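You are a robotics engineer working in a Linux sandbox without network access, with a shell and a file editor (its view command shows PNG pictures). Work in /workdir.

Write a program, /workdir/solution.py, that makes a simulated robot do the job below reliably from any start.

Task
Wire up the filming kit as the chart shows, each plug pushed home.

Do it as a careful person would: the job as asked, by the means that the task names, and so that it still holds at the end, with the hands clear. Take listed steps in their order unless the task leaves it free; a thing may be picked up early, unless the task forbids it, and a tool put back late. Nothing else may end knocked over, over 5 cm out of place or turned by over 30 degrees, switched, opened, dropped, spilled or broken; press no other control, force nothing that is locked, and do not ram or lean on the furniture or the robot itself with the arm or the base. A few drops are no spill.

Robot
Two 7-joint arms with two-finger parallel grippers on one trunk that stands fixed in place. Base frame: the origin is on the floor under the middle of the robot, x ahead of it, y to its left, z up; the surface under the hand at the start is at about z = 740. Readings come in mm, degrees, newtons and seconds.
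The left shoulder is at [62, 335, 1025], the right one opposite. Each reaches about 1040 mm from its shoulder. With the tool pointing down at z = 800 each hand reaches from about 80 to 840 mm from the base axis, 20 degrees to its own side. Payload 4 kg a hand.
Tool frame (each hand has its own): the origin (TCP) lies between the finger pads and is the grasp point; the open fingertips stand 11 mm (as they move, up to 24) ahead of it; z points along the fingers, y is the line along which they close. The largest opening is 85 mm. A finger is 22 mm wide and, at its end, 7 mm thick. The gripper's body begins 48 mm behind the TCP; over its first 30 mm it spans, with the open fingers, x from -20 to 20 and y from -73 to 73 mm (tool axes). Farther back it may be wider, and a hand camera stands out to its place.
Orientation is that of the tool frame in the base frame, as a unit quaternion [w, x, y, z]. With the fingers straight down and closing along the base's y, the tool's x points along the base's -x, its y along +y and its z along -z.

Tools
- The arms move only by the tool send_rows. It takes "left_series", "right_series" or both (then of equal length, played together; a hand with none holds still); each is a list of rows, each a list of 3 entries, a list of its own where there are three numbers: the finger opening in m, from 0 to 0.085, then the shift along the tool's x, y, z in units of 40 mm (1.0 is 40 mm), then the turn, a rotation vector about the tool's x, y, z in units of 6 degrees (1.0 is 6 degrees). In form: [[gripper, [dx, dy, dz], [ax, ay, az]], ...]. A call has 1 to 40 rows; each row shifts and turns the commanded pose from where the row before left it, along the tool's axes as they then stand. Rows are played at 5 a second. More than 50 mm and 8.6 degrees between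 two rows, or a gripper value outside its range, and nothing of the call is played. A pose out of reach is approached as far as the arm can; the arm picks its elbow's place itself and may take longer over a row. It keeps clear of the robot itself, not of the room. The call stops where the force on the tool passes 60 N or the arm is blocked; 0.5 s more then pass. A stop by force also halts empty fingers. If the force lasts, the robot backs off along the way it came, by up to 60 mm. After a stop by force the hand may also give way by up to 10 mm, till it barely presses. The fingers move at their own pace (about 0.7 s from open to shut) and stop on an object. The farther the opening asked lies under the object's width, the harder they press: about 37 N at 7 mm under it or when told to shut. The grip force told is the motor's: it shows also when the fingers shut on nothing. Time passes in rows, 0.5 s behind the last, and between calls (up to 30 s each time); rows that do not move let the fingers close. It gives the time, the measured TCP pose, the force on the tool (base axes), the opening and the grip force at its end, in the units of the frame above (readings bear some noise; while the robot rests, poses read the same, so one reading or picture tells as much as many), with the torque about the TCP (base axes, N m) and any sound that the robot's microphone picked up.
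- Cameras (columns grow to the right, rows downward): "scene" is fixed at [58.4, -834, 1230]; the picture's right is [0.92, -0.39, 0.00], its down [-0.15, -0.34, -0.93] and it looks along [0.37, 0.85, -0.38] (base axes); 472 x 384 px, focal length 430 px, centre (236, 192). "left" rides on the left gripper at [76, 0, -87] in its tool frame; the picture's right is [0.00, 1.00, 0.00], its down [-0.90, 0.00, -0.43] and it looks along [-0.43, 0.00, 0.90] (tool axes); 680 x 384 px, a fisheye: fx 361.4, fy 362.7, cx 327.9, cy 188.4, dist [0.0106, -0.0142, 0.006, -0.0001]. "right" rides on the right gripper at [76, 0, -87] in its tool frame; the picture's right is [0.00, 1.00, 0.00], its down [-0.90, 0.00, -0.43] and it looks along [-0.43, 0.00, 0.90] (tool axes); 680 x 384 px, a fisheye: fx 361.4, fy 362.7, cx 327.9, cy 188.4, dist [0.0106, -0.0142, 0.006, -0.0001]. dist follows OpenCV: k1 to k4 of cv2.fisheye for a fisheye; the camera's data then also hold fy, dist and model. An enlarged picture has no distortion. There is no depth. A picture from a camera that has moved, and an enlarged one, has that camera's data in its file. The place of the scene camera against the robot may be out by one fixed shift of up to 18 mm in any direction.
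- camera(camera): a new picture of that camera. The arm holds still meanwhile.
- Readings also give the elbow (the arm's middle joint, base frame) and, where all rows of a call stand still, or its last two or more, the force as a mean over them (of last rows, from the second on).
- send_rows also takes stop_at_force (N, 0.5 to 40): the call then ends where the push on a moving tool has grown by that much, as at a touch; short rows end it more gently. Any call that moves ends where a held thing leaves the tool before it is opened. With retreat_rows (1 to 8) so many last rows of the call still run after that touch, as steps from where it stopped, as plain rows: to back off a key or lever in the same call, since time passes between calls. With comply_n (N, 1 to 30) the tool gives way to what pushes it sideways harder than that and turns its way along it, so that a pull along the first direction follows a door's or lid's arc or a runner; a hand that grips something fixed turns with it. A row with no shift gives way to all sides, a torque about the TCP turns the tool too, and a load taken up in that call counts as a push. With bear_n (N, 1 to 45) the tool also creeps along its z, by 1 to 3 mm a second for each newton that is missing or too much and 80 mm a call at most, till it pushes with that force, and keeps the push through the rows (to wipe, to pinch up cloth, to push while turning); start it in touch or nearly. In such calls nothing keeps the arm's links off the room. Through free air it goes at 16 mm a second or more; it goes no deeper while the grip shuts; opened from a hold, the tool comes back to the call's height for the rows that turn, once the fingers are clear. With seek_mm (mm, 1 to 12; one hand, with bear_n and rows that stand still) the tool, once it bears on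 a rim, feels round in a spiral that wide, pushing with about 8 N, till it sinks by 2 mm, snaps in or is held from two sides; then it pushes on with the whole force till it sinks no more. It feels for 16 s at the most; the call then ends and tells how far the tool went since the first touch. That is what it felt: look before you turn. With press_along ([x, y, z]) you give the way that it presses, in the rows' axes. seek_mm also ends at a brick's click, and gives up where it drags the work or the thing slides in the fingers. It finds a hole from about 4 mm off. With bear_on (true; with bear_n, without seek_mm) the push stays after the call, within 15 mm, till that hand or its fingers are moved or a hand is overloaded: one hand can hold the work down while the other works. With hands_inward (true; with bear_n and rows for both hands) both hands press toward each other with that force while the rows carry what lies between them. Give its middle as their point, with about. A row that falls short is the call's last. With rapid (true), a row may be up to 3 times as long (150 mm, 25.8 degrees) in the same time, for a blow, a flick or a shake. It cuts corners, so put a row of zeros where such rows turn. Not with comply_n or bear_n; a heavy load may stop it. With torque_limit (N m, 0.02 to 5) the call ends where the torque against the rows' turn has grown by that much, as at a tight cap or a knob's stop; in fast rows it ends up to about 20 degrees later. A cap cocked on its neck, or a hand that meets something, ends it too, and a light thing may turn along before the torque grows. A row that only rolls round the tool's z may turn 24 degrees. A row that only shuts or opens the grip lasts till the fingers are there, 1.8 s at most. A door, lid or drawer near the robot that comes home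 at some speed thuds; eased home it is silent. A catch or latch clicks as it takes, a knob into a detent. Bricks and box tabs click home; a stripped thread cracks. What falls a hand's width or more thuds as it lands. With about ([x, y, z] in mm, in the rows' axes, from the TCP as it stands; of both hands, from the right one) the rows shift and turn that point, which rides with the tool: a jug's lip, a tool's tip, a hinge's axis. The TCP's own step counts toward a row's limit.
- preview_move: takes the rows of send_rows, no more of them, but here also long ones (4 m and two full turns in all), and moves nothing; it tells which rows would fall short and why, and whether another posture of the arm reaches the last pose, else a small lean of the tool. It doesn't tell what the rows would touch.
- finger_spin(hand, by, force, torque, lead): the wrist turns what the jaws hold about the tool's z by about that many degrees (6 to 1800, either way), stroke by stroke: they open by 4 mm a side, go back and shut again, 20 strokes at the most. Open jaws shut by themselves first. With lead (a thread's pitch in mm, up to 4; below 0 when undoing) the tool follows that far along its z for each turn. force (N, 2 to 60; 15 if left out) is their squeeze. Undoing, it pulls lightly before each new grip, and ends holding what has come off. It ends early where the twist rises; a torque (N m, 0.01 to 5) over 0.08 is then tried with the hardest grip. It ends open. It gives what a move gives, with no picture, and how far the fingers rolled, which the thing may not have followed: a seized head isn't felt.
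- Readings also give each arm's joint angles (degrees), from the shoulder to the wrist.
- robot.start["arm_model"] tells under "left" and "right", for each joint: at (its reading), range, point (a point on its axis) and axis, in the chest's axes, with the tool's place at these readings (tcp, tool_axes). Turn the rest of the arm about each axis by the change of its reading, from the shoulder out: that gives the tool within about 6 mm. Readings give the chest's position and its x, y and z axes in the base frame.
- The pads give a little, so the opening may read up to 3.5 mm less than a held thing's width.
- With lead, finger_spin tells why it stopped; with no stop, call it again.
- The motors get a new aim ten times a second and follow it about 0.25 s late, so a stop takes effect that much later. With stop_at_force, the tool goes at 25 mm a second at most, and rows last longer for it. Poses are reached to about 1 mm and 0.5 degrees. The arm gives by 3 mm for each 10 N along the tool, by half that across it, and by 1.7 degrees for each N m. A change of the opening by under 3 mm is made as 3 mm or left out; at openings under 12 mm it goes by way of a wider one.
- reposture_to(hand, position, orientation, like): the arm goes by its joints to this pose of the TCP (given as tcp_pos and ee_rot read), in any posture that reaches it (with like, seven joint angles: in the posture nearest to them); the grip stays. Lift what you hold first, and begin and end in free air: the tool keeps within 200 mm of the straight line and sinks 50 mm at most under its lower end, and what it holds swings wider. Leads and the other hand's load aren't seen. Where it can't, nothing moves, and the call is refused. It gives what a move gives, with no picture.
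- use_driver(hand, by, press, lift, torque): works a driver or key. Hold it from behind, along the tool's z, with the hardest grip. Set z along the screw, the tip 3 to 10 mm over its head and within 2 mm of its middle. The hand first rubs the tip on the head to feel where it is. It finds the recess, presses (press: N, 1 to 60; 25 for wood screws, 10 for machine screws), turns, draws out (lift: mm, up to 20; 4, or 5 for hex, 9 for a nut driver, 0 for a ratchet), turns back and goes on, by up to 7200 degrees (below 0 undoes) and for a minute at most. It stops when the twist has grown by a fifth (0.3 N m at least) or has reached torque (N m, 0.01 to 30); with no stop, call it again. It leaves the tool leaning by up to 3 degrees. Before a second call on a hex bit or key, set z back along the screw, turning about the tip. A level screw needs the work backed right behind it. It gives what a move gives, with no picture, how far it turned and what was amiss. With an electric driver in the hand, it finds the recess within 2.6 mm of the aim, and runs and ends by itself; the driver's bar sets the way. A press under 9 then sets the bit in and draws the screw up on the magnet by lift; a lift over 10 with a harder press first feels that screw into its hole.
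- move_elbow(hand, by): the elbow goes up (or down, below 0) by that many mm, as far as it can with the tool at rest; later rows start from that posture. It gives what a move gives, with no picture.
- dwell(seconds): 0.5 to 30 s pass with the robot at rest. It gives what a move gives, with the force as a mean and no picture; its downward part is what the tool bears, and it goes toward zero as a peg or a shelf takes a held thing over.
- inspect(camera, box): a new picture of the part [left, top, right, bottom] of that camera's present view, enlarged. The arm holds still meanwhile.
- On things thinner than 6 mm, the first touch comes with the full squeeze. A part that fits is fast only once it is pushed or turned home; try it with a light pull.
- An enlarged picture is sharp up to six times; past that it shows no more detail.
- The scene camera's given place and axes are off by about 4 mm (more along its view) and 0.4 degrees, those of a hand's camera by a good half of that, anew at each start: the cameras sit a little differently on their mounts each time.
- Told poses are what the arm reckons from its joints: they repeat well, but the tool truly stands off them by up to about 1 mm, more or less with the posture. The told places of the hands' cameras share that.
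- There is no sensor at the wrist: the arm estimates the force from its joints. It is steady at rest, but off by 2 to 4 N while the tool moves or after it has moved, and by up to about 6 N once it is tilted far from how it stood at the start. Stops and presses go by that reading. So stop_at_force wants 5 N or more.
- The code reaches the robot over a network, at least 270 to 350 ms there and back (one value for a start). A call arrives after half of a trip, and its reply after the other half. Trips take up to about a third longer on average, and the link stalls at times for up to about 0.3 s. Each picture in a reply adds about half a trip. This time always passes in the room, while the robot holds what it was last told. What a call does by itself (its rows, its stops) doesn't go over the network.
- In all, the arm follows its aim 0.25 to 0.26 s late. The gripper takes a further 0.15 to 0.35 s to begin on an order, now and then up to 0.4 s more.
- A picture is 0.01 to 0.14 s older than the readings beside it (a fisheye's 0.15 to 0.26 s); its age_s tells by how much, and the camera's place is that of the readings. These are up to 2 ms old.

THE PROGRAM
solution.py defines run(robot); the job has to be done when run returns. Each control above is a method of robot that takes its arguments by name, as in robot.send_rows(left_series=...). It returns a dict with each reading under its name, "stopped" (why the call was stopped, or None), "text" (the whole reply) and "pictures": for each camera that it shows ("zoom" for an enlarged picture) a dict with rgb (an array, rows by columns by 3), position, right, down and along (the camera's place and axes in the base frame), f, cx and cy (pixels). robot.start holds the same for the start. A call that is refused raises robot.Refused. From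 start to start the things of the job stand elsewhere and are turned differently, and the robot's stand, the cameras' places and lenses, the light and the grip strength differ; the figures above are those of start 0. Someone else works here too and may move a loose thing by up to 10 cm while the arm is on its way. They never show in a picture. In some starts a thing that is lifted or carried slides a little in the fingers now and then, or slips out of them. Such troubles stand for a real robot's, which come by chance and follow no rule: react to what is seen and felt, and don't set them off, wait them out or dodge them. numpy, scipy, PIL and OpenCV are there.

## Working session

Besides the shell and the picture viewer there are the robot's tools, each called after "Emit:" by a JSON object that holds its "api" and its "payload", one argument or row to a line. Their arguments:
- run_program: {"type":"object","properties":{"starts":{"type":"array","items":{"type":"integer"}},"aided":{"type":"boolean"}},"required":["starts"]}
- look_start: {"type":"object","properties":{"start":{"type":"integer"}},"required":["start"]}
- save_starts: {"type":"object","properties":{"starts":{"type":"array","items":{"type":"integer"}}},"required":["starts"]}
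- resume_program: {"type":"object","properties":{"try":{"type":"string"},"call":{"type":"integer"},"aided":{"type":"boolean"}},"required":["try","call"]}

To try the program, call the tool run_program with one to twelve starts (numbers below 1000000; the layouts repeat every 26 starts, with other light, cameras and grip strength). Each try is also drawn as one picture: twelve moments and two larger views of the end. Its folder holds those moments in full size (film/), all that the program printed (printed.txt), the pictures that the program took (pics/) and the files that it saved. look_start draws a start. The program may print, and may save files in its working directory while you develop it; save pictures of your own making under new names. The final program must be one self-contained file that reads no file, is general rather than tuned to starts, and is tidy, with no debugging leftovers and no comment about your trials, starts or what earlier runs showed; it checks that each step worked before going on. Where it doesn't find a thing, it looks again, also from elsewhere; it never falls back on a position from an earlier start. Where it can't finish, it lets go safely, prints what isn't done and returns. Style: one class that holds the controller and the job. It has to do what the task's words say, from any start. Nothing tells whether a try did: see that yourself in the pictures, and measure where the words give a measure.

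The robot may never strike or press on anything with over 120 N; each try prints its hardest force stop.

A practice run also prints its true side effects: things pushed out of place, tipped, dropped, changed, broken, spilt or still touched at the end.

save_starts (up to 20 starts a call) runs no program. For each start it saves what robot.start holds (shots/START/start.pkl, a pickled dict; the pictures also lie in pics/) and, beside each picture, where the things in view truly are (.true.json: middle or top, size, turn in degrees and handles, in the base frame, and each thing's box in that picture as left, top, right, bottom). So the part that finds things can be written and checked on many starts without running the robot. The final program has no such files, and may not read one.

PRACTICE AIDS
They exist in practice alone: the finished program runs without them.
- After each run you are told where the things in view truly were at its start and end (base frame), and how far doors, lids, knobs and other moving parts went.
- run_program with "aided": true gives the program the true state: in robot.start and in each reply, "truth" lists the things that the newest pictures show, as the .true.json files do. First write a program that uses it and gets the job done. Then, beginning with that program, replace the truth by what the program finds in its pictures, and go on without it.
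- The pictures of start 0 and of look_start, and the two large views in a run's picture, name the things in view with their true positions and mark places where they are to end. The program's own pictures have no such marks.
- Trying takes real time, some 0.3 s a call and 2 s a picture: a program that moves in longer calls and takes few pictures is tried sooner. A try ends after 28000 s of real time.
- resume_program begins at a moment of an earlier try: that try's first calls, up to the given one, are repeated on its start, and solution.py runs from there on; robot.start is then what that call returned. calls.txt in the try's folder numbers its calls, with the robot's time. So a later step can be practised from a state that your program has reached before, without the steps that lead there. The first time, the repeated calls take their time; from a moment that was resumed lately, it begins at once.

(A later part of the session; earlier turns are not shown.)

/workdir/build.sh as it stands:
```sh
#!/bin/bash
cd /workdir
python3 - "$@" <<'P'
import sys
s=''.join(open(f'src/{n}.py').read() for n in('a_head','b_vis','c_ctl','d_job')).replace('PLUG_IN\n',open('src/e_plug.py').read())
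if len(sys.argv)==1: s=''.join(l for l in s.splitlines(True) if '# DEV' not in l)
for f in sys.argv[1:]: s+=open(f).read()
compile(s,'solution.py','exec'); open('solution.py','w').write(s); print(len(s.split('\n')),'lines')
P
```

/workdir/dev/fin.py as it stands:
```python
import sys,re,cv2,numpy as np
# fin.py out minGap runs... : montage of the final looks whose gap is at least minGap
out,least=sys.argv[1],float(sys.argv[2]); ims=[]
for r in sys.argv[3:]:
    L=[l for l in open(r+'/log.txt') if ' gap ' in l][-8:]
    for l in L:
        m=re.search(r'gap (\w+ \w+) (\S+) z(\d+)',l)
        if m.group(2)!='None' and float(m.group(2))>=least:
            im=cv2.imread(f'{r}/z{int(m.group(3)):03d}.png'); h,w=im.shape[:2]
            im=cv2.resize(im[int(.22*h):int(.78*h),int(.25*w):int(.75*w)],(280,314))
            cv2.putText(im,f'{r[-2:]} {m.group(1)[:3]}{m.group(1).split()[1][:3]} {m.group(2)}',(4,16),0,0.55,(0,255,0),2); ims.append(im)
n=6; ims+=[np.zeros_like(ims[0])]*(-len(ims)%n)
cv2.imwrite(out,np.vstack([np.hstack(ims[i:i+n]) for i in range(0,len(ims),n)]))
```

```bash
cd /workdir; cat runs/034_start50/log.txt | cut -c1-170 | tail -75; python3 dev/fin.py v/a.png -9 runs/034_start50
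```

```text
724 resumed 724.3
732 STEP z52 c285 (398, 'take_plug', 'white', array([356. ,  34. , 744.5]), 'left') edge 253.0
732   take left head -53 score 0.99 BATTERY SCREEN
740   port z53 [551.1 202.2 790. ] [1.2 0.8 0. ]
746   close z55 [355.4  34.3 744.5] [-55.4   0.    0. ] sh 0.69 T[356.   35.5 744. ] -56 90
765   down w 14.0 yaw -55 tilt 20 open 28 cost 4 sq True [ 0.6 -0.3 -0.7]  [ -4.  65. -74. 132. -77. -56. -78.] 62
765   inhand z56 w 14.0 [-2.4 -1.6 24.7] d [ 0.4 -1.2  0. ] [-0.2  0.2 -0.2] sh 0.85 [354.4  33.6 753.1] T[355.   35.6 753. ] -55 90
765   lay left [ 339.9 -178.6] [393.7 201.4] 56
828   inhand z57 w 14.0 [-2.4 -2.8 24.7] d [ 0.  -1.2 -0. ] [-0.1 -0.2 -0.1] sh 0.92 [504.2 201.3 790. ] T[503.8 204.  790. ] 0 90
835    lined [-9.8  0.1  0.2] [0.  0.2 0.1]
836    push [-8.2  0.5  0.4] [ 0. -2. -0.]  3 
838    push [-6.7  0.5  0.4] [-2. -2.  0.]  3 
839    push [-5.7  0.7  0.5] [-5. -2. -0.]  3 
840    push [-5.6  0.7  0.5] [-7. -2.  0.]  3 
842    push [-5.4  0.7  0.4] [-9. -2. -2.]  6 
843    push [-4.7  0.4  0.6] [-11.  -3.   2.]  9 
844    push [-4.2  0.1  0.5] [-11.  -3.   2.]  9 
846    push [-2.   0.3  0.2] [-9. -3. -1.]  12 
848    push [-0.5  0.1  0.2] [-10.  -1.  -2.] SNAP 12 
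850    push [-0.5  0.   0.2] [-18.  -2.  -1.]  18.0 
854   gap BATTERY SCREEN 0.65 z58 T[534.8 205.  790. ] 0 90
862 STEP z60 c329 (399, 'take_plug', 'white', array([ 351. , -117. ,  744.5]), 'left') edge 253.0
862   take left head -90 score 0.99 MONITOR POWER
871   port z61 [550.9  87.4 790. ] [1.  1.5 0. ]
878   close z63 [ 349.6 -115.   744.5] [-89.7   0.    0. ] sh 0.67 T[ 351.  -111.2  745. ] 90 89
897   down w 14.0 yaw -90 tilt 20 open 28 cost 4 sq True [ 0.1 -0.4 -0.6]  [  8.  73. -76. 107. -94. -54. -25.] 69
897   inhand z64 w 14.0 [-2.8 -1.5 25.1] d [ 0.8 -1.4 -0. ] [ 0.1 -1.8  0.1] sh 0.77 [ 348.6 -116.3  752.8] T[ 350.  -112.3  753. ] 91 89
914   inhand z65 w 14.0 [-3.9 -2.6 25.5] d [ 1.2 -1.2 -0. ] [-0.4 -2.4 -0.2] sh 0.82 [504.9  86.  789.6] T[500.2  89.  790. ] -180 94
921    lined [-9.6  0.2 -0.7] [ 0.  -0.2 -0.1]
922    push [-7.1  0.2  0.7] [-0. -1. -0.]  3 
924    push [-6.2  0.   0.6] [-4. -1.  1.]  3 
926    push [-5.8 -0.2  0.6] [-4. -2.  1.]  3 
927    push [-5.1 -0.1  0.6] [-8. -1. -1.]  6 
928    push [-5.1 -0.2  0.6] [-8. -1. -1.]  6 
930    push [-4.6 -0.3  0.5] [-10.  -1.  -1.]  9 
932    push [-4.1 -0.2  0.8] [-13.  -1.  -1.]  12 
933    push [-2.8  0.3  0.4] [-16.   0.  -0.]  15 
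934    push [-2.8  0.3  0.5] [-16.   0.  -2.]  15 
936    push [0.7 0.3 0.6] [-15.  -2.  -4.] SNAP 18 
938    push [0.8 0.  0.7] [-28.   0.  -2.]  24.0 
942   gap MONITOR POWER 0.84 z66 T[531.2  90.  790. ] -180 89
958   seated grip LIGHT POWER 12.0 [-1.4 -2.2  0.1] 
960    push [0.1 0.  0.1] [-10.   2.  -0.]  10 
962    push [ 0.1  0.  -0.1] [-21.   3.  -2.]  20 
966   gap LIGHT POWER 0.97 z67 T[535. 395. 791.] 0 88
989   seated grip BATTERY LIGHT 12.0 [-0.2  1.5  1.3] 
992    push [ 0.  -0.1  0. ] [-11.  -0.  -1.]  10 
994    push [0.1 0.  0.1] [-22.  -0.  -2.]  20 
1000   gap BATTERY LIGHT 0.96 z68 T[535. 265. 790.] 0 91
1023   seated grip BATTERY SCREEN 14.0 [-1.6 -2.3  1.3] 
1024    push [0.1 0.  0.1] [-9.  0. -0.]  10 
1026    push [0.1 0.  0.1] [-18.  -1.   0.]  20 
1031   gap BATTERY SCREEN 1.2 z69 T[534.7 205.  790. ] -1 91
1047   seated grip MONITOR POWER 14.0 [-1.9 -0.3 -0.4] 
1049    push [-0.2  0.1 -0.1] [-10.  -1.   2.]  10 
1051    push [-0.3  0.  -0.2] [-20.   0.   1.]  20 
1055   gap MONITOR POWER 0.61 z70 T[531.2  90.  790. ] -180 90
1070   seated grip MONITOR VIDEO 20.7 [-1.9 -0.1  1.8] 
1072    push [0.9 0.  0.1] [-7. -1. -3.]  10 
1073    push [1.  0.  0.1] [-9. -0. -3.]  10 
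1075    push [1.1 0.  0.3] [-19.  -2.  -3.]  20 
1080   gap MONITOR VIDEO 0.54 z71 T[534.5  20.  790. ] 0 91
1095   seated grip CAMERA VIDEO 20.7 [-1.2  0.5  1.9] 
1097    push [-0.1  0.  -0.1] [-12.  -1.   1.]  10 
1100    push [0. 0. 0.] [-22.  -3.  -0.]  20 
1104   gap CAMERA VIDEO 0.34 z72 T[534.5 -90.  790. ] 0 90
1126   seated grip CAMERA MIC 12.0 [-0.2  2.9  0.7] 
1128    push [ 0.   0.1 -0.1] [-10.  -0.   0.]  10 
1130    push [ 0.   0.1 -0.1] [-20.  -0.   2.]  20 
1135   gap CAMERA MIC 0.34 z73 T[ 539. -140.  790.] -180 90
1150   seated grip RECEIVER OUT 12.0 [-2.9  5.1  2.3] 
1152    push [0.2 0.2 0.2] [-7. -2. -0.]  10 
1154    push [0.3 0.1 0.1] [-16.  -1.  -1.]  20 
1158   gap RECEIVER OUT 0.52 z74 T[ 535. -300.  790.] 0 90
1166 All eight plugs are home.
```

View /workdir/v/a.png

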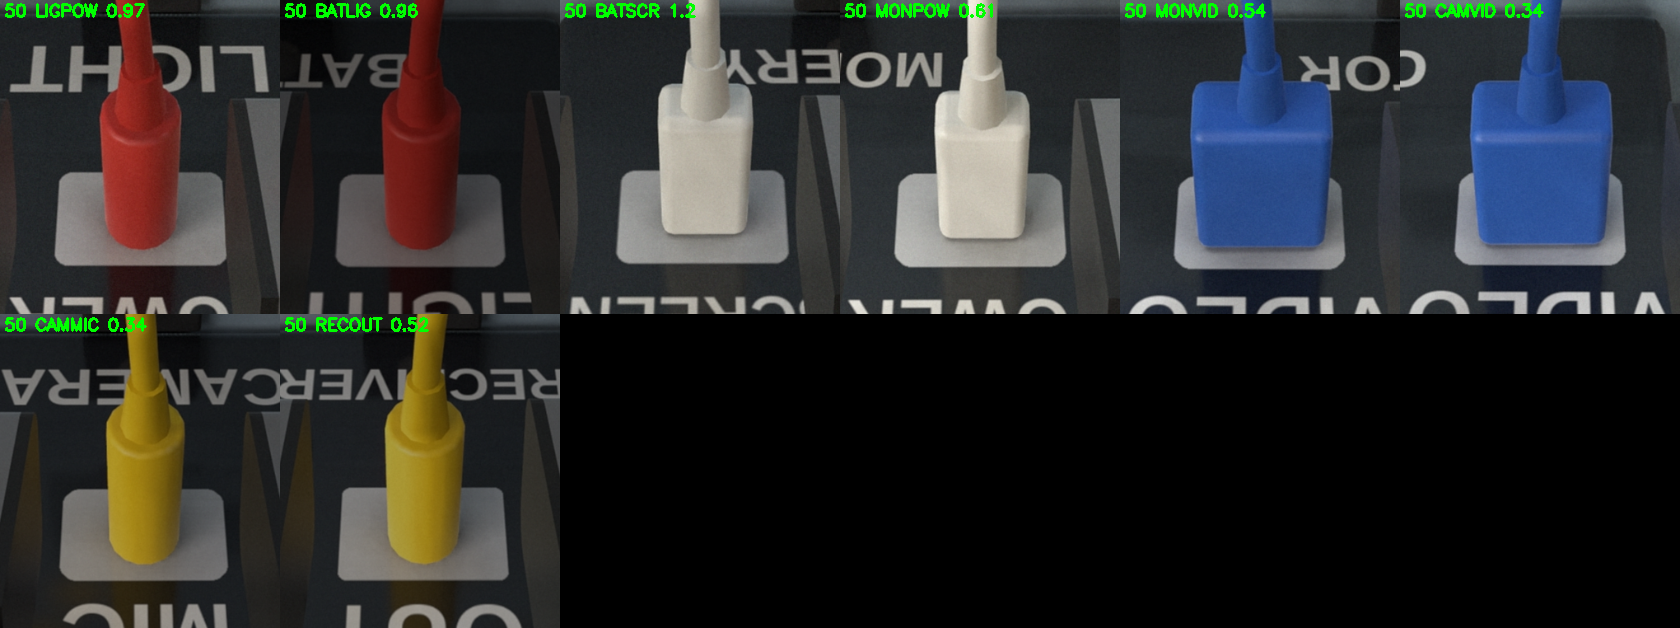

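```bash
cd /workdir && grep -h "gap .*VIDEO.* T\[" runs/*/log.txt | awk '{print $(NF-1)}' | sort | uniq -c | sort -rn | head; rm -rf src_034; cp -r src src_034; echo "MOST_STEPS=30" > dev/opt.py; ./build.sh dev/dbg.py dev/opt.py; df -h . | tail -1
```

```text
     75 0
      6 -180
      3 -1
      2 2
      2 1
      1 38
      1 3
      1 10
      1 -8
      1 -7
1536 lines
/dev/vda        252G  8.8G   73G  11% /
```

Emit:
{"api": "run_program", "payload": {
  "starts": [53,54,56,57,58,59,60,61,62,63,64,41]
}}

```text
start 53: the program ran to its end; ended at 1399 s after 596 calls; force stops 0; side effects: none; picture: runs/035_start53/film.png
truly, at the start (base frame, mm): red lead middle [398.0, -186.0, 743.0]; red plug middle [394.0, -48.0, 746.0], turned -11.0 degrees; red plug middle [453.0, -59.0, 746.0], turned -11.0 degrees; white lead middle [524.0, 217.0, 743.0]; white plug middle [506.0, 81.0, 744.0], turned -175.0 degrees; white plug middle [565.0, 86.0, 744.0], turned -175.0 degrees; blue lead middle [408.0, 163.0, 743.0]; blue plug middle [392.0, 26.0, 746.0], turned -174.0 degrees; blue plug middle [452.0, 32.0, 746.0], turned -174.0 degrees; yellow lead middle [552.0, -205.0, 743.0]; yellow plug middle [524.0, -67.0, 746.0], turned -1.0 degrees; yellow plug middle [584.0, -68.0, 746.0], turned -1.0 degrees
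truly, at the end (base frame, mm): red lead middle [505.0, 325.0, 765.0]; red plug middle [635.0, 395.0, 790.0], turned -90.0 degrees; red plug middle [635.0, 265.0, 790.0], turned -90.0 degrees; white lead middle [505.0, 143.0, 775.0]; white plug middle [633.0, 205.0, 790.0], turned -90.0 degrees; white plug middle [633.0, 90.0, 790.0], turned 90.0 degrees; blue lead middle [505.0, -26.0, 773.0]; blue plug middle [634.0, 20.0, 790.0], turned 90.0 degrees; blue plug middle [634.0, -90.0, 790.0], turned -90.0 degrees; yellow lead middle [507.0, -218.0, 765.0]; yellow plug middle [637.0, -140.0, 790.0], turned -90.0 degrees; yellow plug middle [637.0, -300.0, 790.0], turned -90.0 degrees
1399 All eight plugs are home.

start 54: the program ran to its end; ended at 1278 s after 525 calls; force stops 0; side effects: none; picture: runs/035_start54/film.png
truly, at the start (base frame, mm): red lead middle [518.0, -379.0, 743.0]; red plug middle [492.0, -243.0, 746.0], turned -2.0 degrees; red plug middle [553.0, -245.0, 746.0], turned -2.0 degrees; white lead middle [419.0, 167.0, 743.0]; white plug middle [400.0, 63.0, 744.0], turned 147.0 degrees; white plug middle [450.0, 30.0, 744.0], turned 147.0 degrees; blue lead middle [534.0, 243.0, 743.0]; blue plug middle [451.0, 142.0, 746.0], turned 142.0 degrees; blue plug middle [498.0, 105.0, 746.0], turned 142.0 degrees; yellow lead middle [512.0, -155.0, 744.0]; yellow plug middle [463.0, -39.0, 746.0], turned 10.0 degrees; yellow plug middle [522.0, -28.0, 746.0], turned 10.0 degrees
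truly, at the end (base frame, mm): red lead middle [467.0, 282.0, 764.0]; red plug middle [585.0, 215.0, 790.0], turned -90.0 degrees; red plug middle [585.0, 345.0, 790.0], turned -90.0 degrees; white lead middle [476.0, 72.0, 775.0]; white plug middle [583.0, 40.0, 790.0], turned 90.0 degrees; white plug middle [583.0, 155.0, 790.0], turned -90.0 degrees; blue lead middle [464.0, -81.0, 766.0]; blue plug middle [584.0, -30.0, 790.0], turned -90.0 degrees; blue plug middle [584.0, -140.0, 790.0], turned -90.0 degrees; yellow lead middle [468.0, -249.0, 777.0]; yellow plug middle [587.0, -350.0, 790.0], turned -91.0 degrees; yellow plug middle [587.0, -190.0, 790.0], turned 90.0 degrees
1278 All eight plugs are home.

start 56: the program ran to its end; ended at 1258 s after 524 calls; force stops 0; side effects: none; picture: runs/035_start56/film.png
truly, at the start (base frame, mm): red lead middle [227.0, -324.0, 743.0]; red plug middle [237.0, -185.0, 746.0], turned -17.0 degrees; red plug middle [295.0, -203.0, 746.0], turned -17.0 degrees; white lead middle [357.0, 116.0, 743.0]; white plug middle [322.0, -17.0, 744.0], turned 178.0 degrees; white plug middle [382.0, -19.0, 744.0], turned 178.0 degrees; blue lead middle [461.0, 173.0, 744.0]; blue plug middle [406.0, 61.0, 746.0], turned 149.0 degrees; blue plug middle [457.0, 30.0, 746.0], turned 149.0 degrees; yellow lead middle [434.0, -315.0, 743.0]; yellow plug middle [366.0, -199.0, 746.0], turned 28.0 degrees; yellow plug middle [418.0, -171.0, 746.0], turned 28.0 degrees
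truly, at the end (base frame, mm): red lead middle [355.0, 226.0, 765.0]; red plug middle [485.0, 295.0, 790.0], turned -90.0 degrees; red plug middle [485.0, 165.0, 790.0], turned -91.0 degrees; white lead middle [354.0, 43.0, 765.0]; white plug middle [483.0, -10.0, 790.0], turned -90.0 degrees; white plug middle [483.0, 105.0, 791.0], turned -90.0 degrees; blue lead middle [364.0, -144.0, 760.0]; blue plug middle [484.0, -80.0, 790.0], turned 90.0 degrees; blue plug middle [484.0, -190.0, 790.0], turned -90.0 degrees; yellow lead middle [362.0, -320.0, 776.0]; yellow plug middle [487.0, -400.0, 790.0], turned -91.0 degrees; yellow plug middle [487.0, -240.0, 790.0], turned 90.0 degrees
1258 All eight plugs are home.

start 57: the program ran to its end; ended at 1258 s after 528 calls; force stops 0; side effects: none; picture: runs/035_start57/film.png
truly, at the start (base frame, mm): red lead middle [418.0, -319.0, 743.0]; red plug middle [386.0, -185.0, 746.0], turned 1.0 degrees; red plug middle [446.0, -184.0, 746.0], turned 1.0 degrees; white lead middle [281.0, 310.0, 742.0]; white plug middle [301.0, 174.0, 744.0], turned -159.0 degrees; white plug middle [357.0, 196.0, 744.0], turned -159.0 degrees; blue lead middle [410.0, 182.0, 743.0]; blue plug middle [377.0, 45.0, 746.0], turned -174.0 degrees; blue plug middle [437.0, 51.0, 746.0], turned -174.0 degrees; yellow lead middle [496.0, -201.0, 743.0]; yellow plug middle [477.0, -62.0, 746.0], turned -4.0 degrees; yellow plug middle [536.0, -66.0, 746.0], turned -7.0 degrees
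truly, at the end (base frame, mm): red lead middle [416.0, 329.0, 765.0]; red plug middle [535.0, 265.0, 790.0], turned -90.0 degrees; red plug middle [535.0, 395.0, 790.0], turned -89.0 degrees; white lead middle [404.0, 152.0, 765.0]; white plug middle [533.0, 90.0, 790.0], turned -90.0 degrees; white plug middle [533.0, 205.0, 790.0], turned -90.0 degrees; blue lead middle [415.0, -26.0, 768.0]; blue plug middle [534.0, -90.0, 790.0], turned -90.0 degrees; blue plug middle [534.0, 20.0, 790.0], turned -90.0 degrees; yellow lead middle [411.0, -214.0, 775.0]; yellow plug middle [537.0, -300.0, 790.0], turned -90.0 degrees; yellow plug middle [537.0, -140.0, 790.0], turned 90.0 degrees
1258 All eight plugs are home.

start 58: the program ran to its end; ended at 1272 s after 527 calls; force stops 0; side effects: none; picture: runs/035_start58/film.png
truly, at the start (base frame, mm): red lead middle [355.0, -349.0, 743.0]; red plug middle [332.0, -212.0, 746.0], turned -3.0 degrees; red plug middle [393.0, -216.0, 746.0], turned -3.0 degrees; white lead middle [438.0, 152.0, 743.0]; white plug middle [364.0, 41.0, 744.0], turned 155.0 degrees; white plug middle [418.0, 16.0, 744.0], turned 155.0 degrees; blue lead middle [281.0, 234.0, 743.0]; blue plug middle [290.0, 96.0, 746.0], turned -164.0 degrees; blue plug middle [347.0, 113.0, 746.0], turned -164.0 degrees; yellow lead middle [352.0, -194.0, 743.0]; yellow plug middle [372.0, -55.0, 746.0], turned -21.0 degrees; yellow plug middle [429.0, -76.0, 746.0], turned -20.0 degrees; wiring chart middle [690.0, -120.0, 873.0], turned -89.0 degrees
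truly, at the end (base frame, mm): red lead middle [367.0, 276.0, 765.0]; red plug middle [485.0, 215.0, 790.0], turned -90.0 degrees; red plug middle [485.0, 345.0, 790.0], turned -90.0 degrees; white lead middle [355.0, 86.0, 765.0]; white plug middle [483.0, 40.0, 790.0], turned -90.0 degrees; white plug middle [483.0, 155.0, 790.0], turned -90.0 degrees; blue lead middle [363.0, -84.0, 766.0]; blue plug middle [484.0, -30.0, 790.0], turned -90.0 degrees; blue plug middle [484.0, -140.0, 790.0], turned -90.0 degrees; yellow lead middle [358.0, -265.0, 774.0]; yellow plug middle [487.0, -350.0, 790.0], turned -90.0 degrees; yellow plug middle [487.0, -190.0, 790.0], turned 90.0 degrees
1271 All eight plugs are home.

start 59: the program ran to its end; ended at 1268 s after 548 calls; force stops 0; side effects: none; picture: runs/035_start59/film.png
truly, at the start (base frame, mm): red lead middle [312.0, -125.0, 743.0]; red plug middle [262.0, 4.0, 746.0], turned 9.0 degrees; red plug middle [322.0, 13.0, 746.0], turned 9.0 degrees; white lead middle [234.0, 215.0, 743.0]; white plug middle [249.0, 79.0, 744.0], turned -161.0 degrees; white plug middle [306.0, 99.0, 744.0], turned -161.0 degrees; blue lead middle [395.0, 233.0, 743.0]; blue plug middle [361.0, 99.0, 746.0], turned 179.0 degrees; blue plug middle [421.0, 97.0, 746.0], turned 179.0 degrees; yellow lead middle [435.0, -320.0, 743.0]; yellow plug middle [386.0, -188.0, 746.0], turned 9.0 degrees; yellow plug middle [446.0, -179.0, 746.0], turned 9.0 degrees
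truly, at the end (base frame, mm): red lead middle [355.0, 282.0, 764.0]; red plug middle [485.0, 345.0, 790.0], turned -90.0 degrees; red plug middle [485.0, 215.0, 790.0], turned -90.0 degrees; white lead middle [355.0, 101.0, 773.0]; white plug middle [483.0, 155.0, 790.0], turned 90.0 degrees; white plug middle [483.0, 40.0, 790.0], turned -90.0 degrees; blue lead middle [364.0, -84.0, 765.0]; blue plug middle [484.0, -30.0, 790.0], turned -90.0 degrees; blue plug middle [484.0, -140.0, 790.0], turned -90.0 degrees; yellow lead middle [360.0, -264.0, 775.0]; yellow plug middle [487.0, -350.0, 790.0], turned -90.0 degrees; yellow plug middle [487.0, -190.0, 790.0], turned 90.0 degrees
1268 All eight plugs are home.

start 60: the program ran to its end; ended at 1206 s after 497 calls; force stops 0; side effects: none; picture: runs/035_start60/film.png
truly, at the start (base frame, mm): red lead middle [303.0, -229.0, 743.0]; red plug middle [338.0, -95.0, 746.0], turned -27.0 degrees; red plug middle [391.0, -122.0, 746.0], turned -27.0 degrees; white lead middle [303.0, 178.0, 743.0]; white plug middle [275.0, 44.0, 744.0], turned -179.0 degrees; white plug middle [335.0, 45.0, 744.0], turned -179.0 degrees; blue lead middle [440.0, 151.0, 743.0]; blue plug middle [407.0, 17.0, 746.0], turned 179.0 degrees; blue plug middle [467.0, 15.0, 746.0], turned 179.0 degrees; yellow lead middle [441.0, -396.0, 743.0]; yellow plug middle [378.0, -283.0, 746.0], turned 33.0 degrees; yellow plug middle [428.0, -250.0, 746.0], turned 33.0 degrees
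truly, at the end (base frame, mm): red lead middle [357.0, 173.0, 775.0]; red plug middle [485.0, 115.0, 790.0], turned 90.0 degrees; red plug middle [485.0, 245.0, 790.0], turned -90.0 degrees; white lead middle [355.0, 1.0, 764.0]; white plug middle [483.0, -60.0, 790.0], turned -90.0 degrees; white plug middle [483.0, 55.0, 790.0], turned -90.0 degrees; blue lead middle [375.0, -169.0, 777.0]; blue plug middle [484.0, -240.0, 790.0], turned -90.0 degrees; blue plug middle [484.0, -130.0, 790.0], turned 90.0 degrees; yellow lead middle [362.0, -373.0, 776.0]; yellow plug middle [487.0, -450.0, 790.0], turned -90.0 degrees; yellow plug middle [487.0, -290.0, 790.0], turned 90.0 degrees
1206 All eight plugs are home.

start 61: the program ran to its end; ended at 1280 s after 542 calls; force stops 0; side effects: none; picture: runs/035_start61/film.png
truly, at the start (base frame, mm): red lead middle [419.0, -267.0, 743.0]; red plug middle [443.0, -131.0, 746.0], turned -22.0 degrees; red plug middle [498.0, -154.0, 746.0], turned -22.0 degrees; white lead middle [344.0, 255.0, 743.0]; white plug middle [330.0, 119.0, 744.0], turned -173.0 degrees; white plug middle [390.0, 126.0, 744.0], turned -173.0 degrees; blue lead middle [423.0, 268.0, 743.0]; blue plug middle [432.0, 130.0, 746.0], turned -164.0 degrees; blue plug middle [489.0, 146.0, 746.0], turned -164.0 degrees; yellow lead middle [519.0, -144.0, 743.0]; yellow plug middle [478.0, -34.0, 746.0], turned 36.0 degrees; yellow plug middle [527.0, 2.0, 746.0], turned 36.0 degrees
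truly, at the end (base frame, mm): red lead middle [455.0, 331.0, 765.0]; red plug middle [585.0, 395.0, 790.0], turned -90.0 degrees; red plug middle [585.0, 265.0, 790.0], turned -90.0 degrees; white lead middle [476.0, 135.0, 778.0]; white plug middle [583.0, 90.0, 790.0], turned 90.0 degrees; white plug middle [583.0, 205.0, 790.0], turned -90.0 degrees; blue lead middle [472.0, -50.0, 780.0]; blue plug middle [584.0, -90.0, 790.0], turned 90.0 degrees; blue plug middle [584.0, 20.0, 790.0], turned -90.0 degrees; yellow lead middle [467.0, -229.0, 777.0]; yellow plug middle [587.0, -300.0, 790.0], turned -90.0 degrees; yellow plug middle [587.0, -140.0, 790.0], turned 90.0 degrees
1280 All eight plugs are home.

start 62: the program ran to its end; ended at 1176 s after 506 calls; force stops 0; side effects: none; picture: runs/035_start62/film.png
truly, at the start (base frame, mm): red lead middle [278.0, -293.0, 743.0]; red plug middle [244.0, -158.0, 746.0], turned 2.0 degrees; red plug middle [304.0, -157.0, 746.0], turned 2.0 degrees; white lead middle [241.0, 131.0, 742.0]; white plug middle [288.0, 3.0, 744.0], turned -147.0 degrees; white plug middle [339.0, 35.0, 744.0], turned -147.0 degrees; blue lead middle [446.0, 292.0, 743.0]; blue plug middle [386.0, 176.0, 746.0], turned 154.0 degrees; blue plug middle [440.0, 150.0, 746.0], turned 154.0 degrees; yellow lead middle [451.0, -179.0, 743.0]; yellow plug middle [411.0, -52.0, 746.0], turned 17.0 degrees; yellow plug middle [469.0, -35.0, 746.0], turned 17.0 degrees
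truly, at the end (base frame, mm): red lead middle [355.0, 330.0, 765.0]; red plug middle [485.0, 395.0, 790.0], turned -90.0 degrees; red plug middle [485.0, 265.0, 790.0], turned -90.0 degrees; white lead middle [354.0, 152.0, 766.0]; white plug middle [483.0, 90.0, 791.0], turned -90.0 degrees; white plug middle [483.0, 205.0, 790.0], turned -90.0 degrees; blue lead middle [364.0, -39.0, 765.0]; blue plug middle [484.0, 20.0, 790.0], turned -90.0 degrees; blue plug middle [484.0, -90.0, 790.0], turned -90.0 degrees; yellow lead middle [372.0, -225.0, 765.0]; yellow plug middle [487.0, -300.0, 790.0], turned -90.0 degrees; yellow plug middle [487.0, -140.0, 790.0], turned -90.0 degrees
1176 All eight plugs are home.

start 63: the program ran to its end; ended at 1246 s after 498 calls; force stops 0; side effects: none; picture: runs/035_start63/film.png
truly, at the start (base frame, mm): red lead middle [337.0, -201.0, 743.0]; red plug middle [331.0, -63.0, 746.0], turned -10.0 degrees; red plug middle [391.0, -73.0, 746.0], turned -10.0 degrees; white lead middle [405.0, 156.0, 743.0]; white plug middle [346.0, 32.0, 744.0], turned 167.0 degrees; white plug middle [405.0, 19.0, 744.0], turned 167.0 degrees; blue lead middle [542.0, 221.0, 743.0]; blue plug middle [466.0, 106.0, 746.0], turned 159.0 degrees; blue plug middle [522.0, 85.0, 746.0], turned 159.0 degrees; yellow lead middle [525.0, -199.0, 743.0]; yellow plug middle [531.0, -59.0, 746.0], turned -15.0 degrees; yellow plug middle [589.0, -74.0, 746.0], turned -15.0 degrees
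truly, at the end (base frame, mm): red lead middle [475.0, 294.0, 780.0]; red plug middle [585.0, 345.0, 790.0], turned 90.0 degrees; red plug middle [585.0, 215.0, 790.0], turned -90.0 degrees; white lead middle [455.0, 100.0, 774.0]; white plug middle [583.0, 155.0, 790.0], turned 90.0 degrees; white plug middle [583.0, 40.0, 790.0], turned -90.0 degrees; blue lead middle [464.0, -84.0, 766.0]; blue plug middle [584.0, -30.0, 790.0], turned -90.0 degrees; blue plug middle [584.0, -140.0, 790.0], turned -90.0 degrees; yellow lead middle [460.0, -265.0, 775.0]; yellow plug middle [587.0, -350.0, 790.0], turned -90.0 degrees; yellow plug middle [587.0, -190.0, 790.0], turned 90.0 degrees
1246 All eight plugs are home.

start 64: the program ran to its end; ended at 1462 s after 665 calls; force stops 0; side effects: none; picture: runs/035_start64/film.png
truly, at the start (base frame, mm): red lead middle [248.0, -143.0, 743.0]; red plug middle [243.0, -5.0, 746.0], turned -10.0 degrees; red plug middle [302.0, -16.0, 746.0], turned -10.0 degrees; white lead middle [234.0, 350.0, 743.0]; white plug middle [247.0, 210.0, 744.0], turned -163.0 degrees; white plug middle [294.0, 234.0, 744.0], turned -168.0 degrees; blue lead middle [337.0, 295.0, 744.0]; blue plug middle [390.0, 169.0, 746.0], turned -146.0 degrees; blue plug middle [439.0, 202.0, 746.0], turned -144.0 degrees; yellow lead middle [454.0, -248.0, 743.0]; yellow plug middle [396.0, -134.0, 746.0], turned 32.0 degrees; yellow plug middle [447.0, -103.0, 746.0], turned 32.0 degrees
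truly, at the end (base frame, mm): red lead middle [356.0, 378.0, 762.0]; red plug middle [485.0, 445.0, 790.0], turned -90.0 degrees; red plug middle [485.0, 315.0, 790.0], turned -90.0 degrees; white lead middle [354.0, 193.0, 773.0]; white plug middle [483.0, 140.0, 790.0], turned -90.0 degrees; white plug middle [483.0, 255.0, 790.0], turned 90.0 degrees; blue lead middle [365.0, 23.0, 764.0]; blue plug middle [484.0, 70.0, 790.0], turned -90.0 degrees; blue plug middle [484.0, -40.0, 790.0], turned -90.0 degrees; yellow lead middle [372.0, -179.0, 764.0]; yellow plug middle [487.0, -250.0, 790.0], turned -90.0 degrees; yellow plug middle [487.0, -90.0, 790.0], turned -90.0 degrees
1462 All eight plugs are home.

start 41: the program ran to its end; ended at 2300 s after 986 calls; force stops 0; side effects: none; picture: runs/035_start41/film.png
truly, at the start (base frame, mm): red lead middle [307.0, -14.0, 743.0]; red plug middle [318.0, 124.0, 746.0], turned -17.0 degrees; red plug middle [376.0, 107.0, 746.0], turned -17.0 degrees; white lead middle [365.0, 320.0, 743.0]; white plug middle [307.0, 195.0, 744.0], turned 168.0 degrees; white plug middle [365.0, 183.0, 744.0], turned 168.0 degrees; blue lead middle [444.0, 263.0, 743.0]; blue plug middle [421.0, 127.0, 746.0], turned -177.0 degrees; blue plug middle [481.0, 130.0, 746.0], turned -177.0 degrees; yellow lead middle [463.0, -94.0, 743.0]; yellow plug middle [399.0, 31.0, 746.0], turned 15.0 degrees; yellow plug middle [456.0, 47.0, 746.0], turned 15.0 degrees
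truly, at the end (base frame, mm): red lead middle [405.0, 376.0, 772.0]; red plug middle [535.0, 445.0, 790.0], turned 90.0 degrees; red plug middle [535.0, 315.0, 790.0], turned -90.0 degrees; white lead middle [413.0, 195.0, 765.0]; white plug middle [533.0, 255.0, 790.0], turned 90.0 degrees; white plug middle [533.0, 140.0, 790.0], turned 90.0 degrees; blue lead middle [414.0, 22.0, 764.0]; blue plug middle [534.0, 70.0, 790.0], turned -90.0 degrees; blue plug middle [534.0, -40.0, 790.0], turned -90.0 degrees; yellow lead middle [411.0, -161.0, 768.0]; yellow plug middle [537.0, -250.0, 790.0], turned -90.0 degrees; yellow plug middle [537.0, -90.0, 790.0], turned 90.0 degrees
2300 All eight plugs are home.
```

```bash
cd /workdir; ls src; diff -rq src src_034; for s in runs/035_*; do echo "$s: steps $(grep -c STEP $s/log.txt) $(grep -E 'Setback|HEARD|NOT SHOWN|take_out|Traceback' $s/log.txt | grep -v 'tried anew' | cut -c1-90 | tr '\n' ';')"; done
```

```text
a_head.py
b_vis.py
c_ctl.py
d_job.py
e_plug.py
runs/035_start41: steps 16 208 Setback: the plug has slid too far in the fingers.;1232   take_out;1248 Setback: the white plug does not go home in MONITOR POWER.;1415   take_out;1430   HEARD pop left [473.6 256.  808. ];1639   take_out;1654   HEARD pop left [474.  254.1 807.8];1654 Setback: the white plug does not go home in BATTERY SCREEN.;1981 Setback: the plug did not find the opening of MONITOR POWER.;
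runs/035_start53: steps 11 79 Setback: nothing stayed in the fingers.;
runs/035_start54: steps 9 
runs/035_start56: steps 9 
runs/035_start57: steps 9 699 Setback: the carry ended early (None).;
runs/035_start58: steps 9 551   HEARD thud left [347.  121.4 862.3];551 Setback: the carry ended early (stopped in row 4 (left hand): the held thing left the ;
runs/035_start59: steps 8 
runs/035_start60: steps 8 
runs/035_start61: steps 8 
runs/035_start62: steps 8 
runs/035_start63: steps 8 
runs/035_start64: steps 11 579 Setback: the plug did not find the opening of CAMERA MIC.;862 Setback: the carry ended early (stopped in row 8 (right hand): the force on the tool c;
```

```bash
cd /workdir && grep -v -E "push \[|lined|seated grip" runs/035_start41/log.txt | cut -c1-190
```

```text
11   reposture left [ 420.1  300.2 1130.1] 39
26   reposture right [ 420.1 -299.5 1130.2] 38
31 survey None 545.5869820874093 76.8864024085906
36 STEP z4 c6 (42, 'take_plug', 'red', array([372., 107., 746.]), 'left') edge 251.0
36   take left head 75 score 0.99 None
50   close z6 [373.3 104.7 746. ] [73.1  0.   0. ] sh 0.90 
73   down w 11.6 yaw 58 tilt 0 open 32 cost 4 sq False [-0.5  0.5  0.1]  [   1.   50.  -53.  117. -121.  -46. -149.] 39
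73   set_down w 11.6 [372.9 104.2 773.1] 58 -> [430.3 477.2 765.4] 79
118 STEP z8 c33 (37, 'take_plug', 'red', array([424., 485., 746.]), 'left') edge 251.0
118   take left head 75 score 0.98 BATTERY LIGHT
124   port z9 [543.4 314.3 790. ] [-2.2  1.9  0. ]
131   close z11 [426.  481.5 746. ] [79.4  0.   0. ] sh 0.96 
150   down w 11.6 yaw 79 tilt 20 open 26 cost 4 sq True [0.3 0.6 0.3]  [ -44.   54.  -58.  124.  -96.  -63. -149.] 44
150   inhand z12 w 11.6 [ 1.6  0.9 22.7] d [-4.1  0.8 -0. ] [-0.1 -3.4 -0. ] sh 0.87 [423.9 477.3 753.9] 
150   lay left [415.6 572.3] [293.  312.3] 51
208   inhand z13 w 11.6 [ 1.2 -0.4 22.9] d [ 0.4 -1.3 -0. ] [ 0.1 -9.4 -0. ] sh 0.89 [493.8 312.7 789.5] 
208 Setback: the plug has slid too far in the fingers.
208   let_go [487.1 313.  811.4] 11.6
219 Setback: it has to be tried anew.
224 STEP z15 c61 (67, 'take_plug', 'red', array([382., 531., 746.]), 'left') edge 250.5
224   take left head 60 score 0.99 LIGHT POWER
231   port z16 [544.4 444.3 790. ] [-1.2  3.3  0. ]
238   close z18 [382.8 528.8 746. ] [58.8  0.   0. ] sh 0.94 
257   down w 12.1 yaw 59 tilt 20 open 26 cost 4 sq True [0.4 0.8 0.1]  [ -62.   54.  -62.  136.  -80.  -58. -132.] 47
257   inhand z19 w 12.1 [-0.3  0.8 23.2] d [-1.9  0.8  0. ] [ 0.3 -1.2  0.1] sh 0.86 [380.8 527.3 753.6] 
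257   lay left [335.6  41. ] [413. 441.] 66
336   inhand z20 w 11.6 [ 0.6  0.1 22.9] d [-0.9 -0.7  0. ] [-0.2 -0.9 -0. ] sh 0.86 [494.3 443.5 789.4] 
363   gap LIGHT POWER 1.09 z21 
373 STEP z23 c105 (4, 'take_plug', 'red', array([345.,  93., 746.]), 'left') edge 250.5
373   take left head -82 score 0.94 BATTERY LIGHT
379   port z23 [543.4 314.3 790. ] [-2.2  1.9  0. ]
386   close z25 [343.9  97.1 746. ] [-83.6   0.    0. ] sh 0.98 
405   down w 11.6 yaw -84 tilt 20 open 26 cost 4 sq True [ 0.6 -0.   0.3]  [-15.  50. -56. 134. -91. -22. -27.] 41
405   inhand z26 w 11.6 [-0.4  0.  23.4] d [-2.6  0.6  0. ] [ 0.3 -3.8 -0. ] sh 0.85 [343.9  99.7 753. ] 
424   inhand z27 w 11.6 [ 1.7 -0.6 22.7] d [-2.2 -0.6  0.2] [-0.6 -0.2  0. ] sh 0.91 [491.6 313.6 790.3] 
455   gap BATTERY LIGHT -0.09 z28 
464 STEP z30 c148 (136, 'take_plug', 'yellow', array([399.,  31., 746.]), 'right') edge 251.0
464   take right head 105 score 1.00 RECEIVER OUT
473   port z31 [ 553.4 -251.7  790. ] [7.9 0.9 0. ]
481   close z33 [399.9  29.  746. ] [105.1   0.    0. ] sh 0.94 
500   down w 12.1 yaw 105 tilt 20 open 26 cost 4 sq True [-0.1  0.1  0.6]  [  -6.   70.  -73.  106. -111.  -49.   14.] 65
500   inhand z34 w 12.1 [-5.6 -0.9 25.7] d [ 3.1 -0.8 -0. ] [ 0.3 -5.8 -0. ] sh 0.92 [399.9  32.1 753.4] 
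500   lay right [375.6  87.4] [ 346.8 -252.6] 51
556   inhand z35 w 12.1 [-6.6 -1.7 26. ] d [ 1.  -0.8 -0.1] [-0.1 -1.5 -0. ] sh 0.87 [ 499.9 -251.9  789.7] 
591   gap RECEIVER OUT 0.26 z36 
600 STEP z38 c196 (136, 'take_plug', 'yellow', array([388.,  45., 746.]), 'right') edge 250.5
600   take right head 75 score 0.99 CAMERA MIC
607   port z39 [552.7 -91.6 790. ] [ 7.1 -1.1  0. ]
614   close z41 [387.7  41.1 746. ] [78.6  0.   0. ] sh 0.93 
633   down w 12.1 yaw 79 tilt 20 open 26 cost 4 sq True [0.4 0.3 0. ]  [  1.  61. -64. 114. -97. -39. -33.] 53
633   inhand z42 w 12.1 [-5.3 -0.9 24.9] d [ 2.8 -1.2 -0. ] [ 0.1 -1.5  0. ] sh 0.86 [389.3  43.9 753.8] 
645   inhand z43 w 12.1 [-5.  -1.5 24.8] d [-0.3 -0.6  0. ] [ 0.1 -0.1  0. ] sh 0.86 [498.3 -92.4 789.9] 
678   gap CAMERA MIC -0.67 z44 
687 STEP z46 c243 (266, 'take_plug', 'blue', array([422., 126., 746.]), 'left') edge 251.0
687   take left head -90 score 1.00 MONITOR VIDEO
696   port z47 [544.   69.4 790. ] [-1.6 -0.4  0. ]
703   close z49 [421.  126.7 746. ] [-86.9   0.    0. ] sh 0.78 
722   down w 20.7 yaw -87 tilt 20 open 35 cost 4 sq True [ 0.  -0.2  0.5]  [ -29.   64.  -71.  121. -106.  -42.    4.] 59
722   inhand z50 w 20.7 [ 1.1 -0.3 23.1] d [-4.  -0.3  0. ] [ 0.  -0.3 -0.1] sh 0.98 [420.1 130.9 754. ] 
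722   lay left [ 415.6 -210.2] [306.2  69.8] 61
790   inhand z51 w 21.2 [ 2.3  0.1 22.7] d [-1.3  0.4  0. ] [-0.4 -0.2 -0.2] sh 1.00 [493.4  69.  789.5] 
825   gap MONITOR VIDEO 1.05 z52 
835 STEP z54 c291 (277, 'take_plug', 'blue', array([ 392., -179.,  746.]), 'left') edge 251.0
835   take left head -82 score 0.85 CAMERA VIDEO
844   port z55 [543.9 -40.6 790. ] [-1.6 -0.1  0. ]
852   close z57 [ 390.4 -174.1  747.7] [-79.3   6.4   0. ] sh 0.76 
870   down w 20.7 yaw -79 tilt 20 open 35 cost 4 sq True [ 0.8 -0.1  0.3]  [  21.   61.  -54.   95. -113.  -38.  -24.] 46
870   inhand z58 w 20.7 [ 2.8 -0.3 20.5] d [-6.3  0.4 -0.7] [-0.3 -2.6 -0.2] sh 0.93 [ 389.9 -167.6  755.7] 
882   inhand z59 w 21.2 [ 3.6  0.1 20.1] d [-1.   0.4  0.1] [-0.3 -0.5 -0.1] sh 0.90 [493.5 -40.2 789.2] 
916   gap CAMERA VIDEO 0.74 z60 
927 STEP z62 c337 (396, 'take_plug', 'white', array([302. , 191. , 744.5]), 'left') edge 251.5
927   take left head -105 score 0.98 BATTERY SCREEN
936   port z63 [544.3 254.4 790. ] [-1.3  1.3  0. ]
943   close z65 [306.9 194.6 744.5] [-102.3    0.     0. ] sh 0.83 
963   down w 13.9 yaw -102 tilt 20 open 28 cost 4 sq True [0.2 0.3 0.4]  [ -39.   57.  -67.  138. -108.  -33.   20.] 52
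963   inhand z66 w 13.9 [ 0.6  0.  24.7] d [-3.7  0.1  0. ] [-0.  -1.1 -0.1] sh 0.77 [307.4 197.9 753.1] 
963   lay left [ 335.6 -106.9] [367.  253.1] 63
1031   inhand z67 w 13.9 [ 1.1 -0.5 24.6] d [-0.5 -0.6  0. ] [-0.1 -2.2 -0.2] sh 0.83 [496.8 254.2 790.7] 
1058   gap BATTERY SCREEN 1.41 z68 
1068 STEP z70 c381 (396, 'take_plug', 'white', array([342. , -51. , 744.5]), 'left') edge 250.5
1068   take left head -82 score 0.99 MONITOR POWER
1076   port z71 [544.3 139.4 790. ] [-1.3 -0.5  0. ]
1083   close z73 [340.1 -48.4 744.5] [-84.4   0.    0. ] sh 0.66 
1102   down w 13.9 yaw -84 tilt 20 open 28 cost 4 sq True [-0.  -0.4  0.1]  [  7.  55. -57. 119. -98. -30. -34.] 44
1102   inhand z74 w 13.9 [ 0.6  0.  24.5] d [-2.9  0.1  0. ] [-0.1  0.7 -0.2] sh 0.89 [339.7 -45.7 752.5] 
1119   inhand z75 w 13.9 [-1.6 -0.4 25.3] d [ 2.3 -0.4  0. ] [ 0.7 -1.   0.2] sh 0.70 [499.4 138.7 789.6] 
1168    behind 4.0
1192    behind end w 0.0
1195   gap MONITOR POWER 11.54 z76 
1195    behind 11.5
1229    behind end w 0.0
1232   gap MONITOR POWER 11.42 z77 
1232   take_out
1248 Setback: the white plug does not go home in MONITOR POWER.
1248   let_go [473.8 139.9 808.2] 13.9
1257 Setback: it has to be tried anew.
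1264 STEP z79 c494 (424, 'take_plug', 'white', array([455. , 118. , 744.5]), 'left') edge 250.5
1264   take left head -45 score 0.99 MONITOR POWER
1273   port z80 [544.1 139.6 790. ] [-1.5 -0.3  0. ]
1279   close z82 [451.3 118.3 744.5] [-47.3   0.    0. ] sh 0.90 
1301   down w 8.8 yaw -47 tilt 20 open 28 cost 4 sq True [ 0.3 -0.  -0.1]  [-12.  48. -48. 127. -83. -25. -66.] 34
1301   set_down w 8.8 [443.8 126.7 775.7] -47 -> [372.  -39.2 772.5] -84
1330 STEP z84 c522 (456, 'take_plug', 'white', array([397. , -47. , 744.5]), 'left') edge 250.5
1330   take left head -82 score 0.85 MONITOR POWER
1335   port z84 [544.1 139.6 790. ] [-1.5 -0.3  0. ]
1343   close z86 [395.  -44.1 745.8] [-85.4   5.2   0. ] sh 0.80 
1364   down w 8.8 yaw -85 tilt 20 open 28 cost 4 sq True [-0.1 -0.4  0.4]  [   5.   54.  -52.  111. -115.  -28.  -11.] 41
1364   set_down w 8.8 [394.2 -33.  775. ] -86 -> [373.9 215.  772.6] 87
1407 STEP z88 c548 (495, 'lay_again', 'white', array([545.6, 253.1, 790. ]), None) edge 251.0
1415   gap BATTERY SCREEN 1.56 z89 
1415   take_out
1430   HEARD pop left [473.6 256.  808. ]
1430   inhand z90 w 13.9 [-3.4 -1.1 19.9] d [-0.6 -0.3 -0. ] [-0.9  0.9 -0.2] sh 0.70 [483.6 255.  790.5] 
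1430   lay left [ 335.6 -106.9] [367.  253.1] 60
1502   inhand z91 w 13.9 [-5.1 -0.4 20.5] d [1.8 0.7 0. ] [ 1.   0.2 -0. ] sh 0.69 [499.4 255.8 789.9] 
1570   gap BATTERY SCREEN 2.84 z92 
1570    behind 2.8
1636    behind end w 4.1
1639   gap BATTERY SCREEN 2.65 z93 
1639   take_out
1654   HEARD pop left [474.  254.1 807.8]
1654 Setback: the white plug does not go home in BATTERY SCREEN.
1654   let_go [474.  254.1 807.8] 13.9
1664 Setback: it has to be tried anew.
1671 STEP z95 c669 (517, 'take_plug', 'white', array([443. , 261. , 744.5]), 'left') edge 251.0
1671   take left head 30 score 0.99 BATTERY SCREEN
1677   port z96 [543.8 254.2 790. ] [-1.8  1.1  0. ]
1685   close z98 [442.5 261.3 744.5] [31.3  0.   0. ] sh 0.84 
1704   down w 13.9 yaw 31 tilt 20 open 28 cost 4 sq True [ 0.4  0.6 -0.3]  [ -15.   51.  -57.  131.  -88.  -57. -140.] 42
1704   inhand z99 w 13.9 [-0.   0.3 24.3] d [-2.1  0.6 -0. ] [-0.1 -1.  -0.1] sh 1.00 [440.3 260.6 752.9] 
1704   lay left [ 335.6 -106.9] [367.  253.1] 61
1776   inhand z100 w 13.9 [ 0.  -0.4 24.2] d [-0.1 -0.7 -0. ] [-0.2 -0.4  0. ] sh 0.92 [496.4 254.3 789.3] 
1805   gap BATTERY SCREEN 0.62 z101 
1814 STEP z103 c715 (433, 'take_plug', 'white', array([339. , -48. , 744.5]), 'left') edge 251.0
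1814   take left head -128 score 0.99 MONITOR POWER
1819   port z103 [544.1 139.6 790. ] [-1.5 -0.3  0. ]
1828   close z105 [340.1 -45.  746.5] [-127.7    7.6    0. ] sh 0.72 
1847   down w 13.9 yaw -128 tilt 20 open 28 cost 4 sq True [ 0.1 -0.2 -0.1]  [  -2.   78.  -82.  104. -110.  -61.   31.] 76
1847   inhand z106 w 13.9 [-10.1   0.7  26.1] d [7.4 0.9 1. ] [ 0.1 -3.1 -0.1] sh 0.66 [336.1 -51.1 754.7] 
1863   inhand z107 w 13.9 [ 0.5  0.4 20.6] d [-11.9  -0.3   0.6] [-0.2  9.6 -0.1] sh 0.85 [485.1 138.7 790.8] 
1981 Setback: the plug did not find the opening of MONITOR POWER.
1981   let_go [511.3 143.2 807. ] 13.9
1991 Setback: it has to be tried anew.
2000 STEP z109 c818 (460, 'take_plug', 'white', array([444. , 130. , 744.5]), 'right') edge 250.5
2000   take right head -60 score 0.99 MONITOR POWER
2007   port z110 [553.1 138.  790. ] [ 7.5 -1.9  0. ]
2014   close z112 [442.5 130.1 744.5] [-58.2   0.    0. ] sh 0.69 
2033   down w 13.9 yaw -58 tilt 20 open 28 cost 4 sq True [ 0.1 -0.4 -0.4]  [  48.   66.  -32.   57. -134.  -79. -140.] 30
2033   inhand z113 w 13.9 [-5.3 -1.8 26.1] d [ 3.3 -1.8  0. ] [-0.4 -1.7 -0.1] sh 0.83 [442.6 126.3 752.7] 
2041   inhand z114 w 13.9 [-4.7 -1.3 25.8] d [-0.7  0.5  0. ] [-0.1  0.6 -0.2] sh 0.77 [506.5 138.3 789.7] 
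2067   gap MONITOR POWER 0.16 z115 
2098   gap LIGHT POWER 1.3 z116 
2123   gap BATTERY LIGHT 0.09 z117 
2146   gap BATTERY SCREEN 1.51 z118 
2177   gap MONITOR POWER 0.11 z119 
2209   gap MONITOR VIDEO 0.92 z120 
2234   gap CAMERA VIDEO 1.03 z121 
2265   gap CAMERA MIC -0.14 z122 
2291   gap RECEIVER OUT 0.39 z123 
2300 All eight plugs are home.
```

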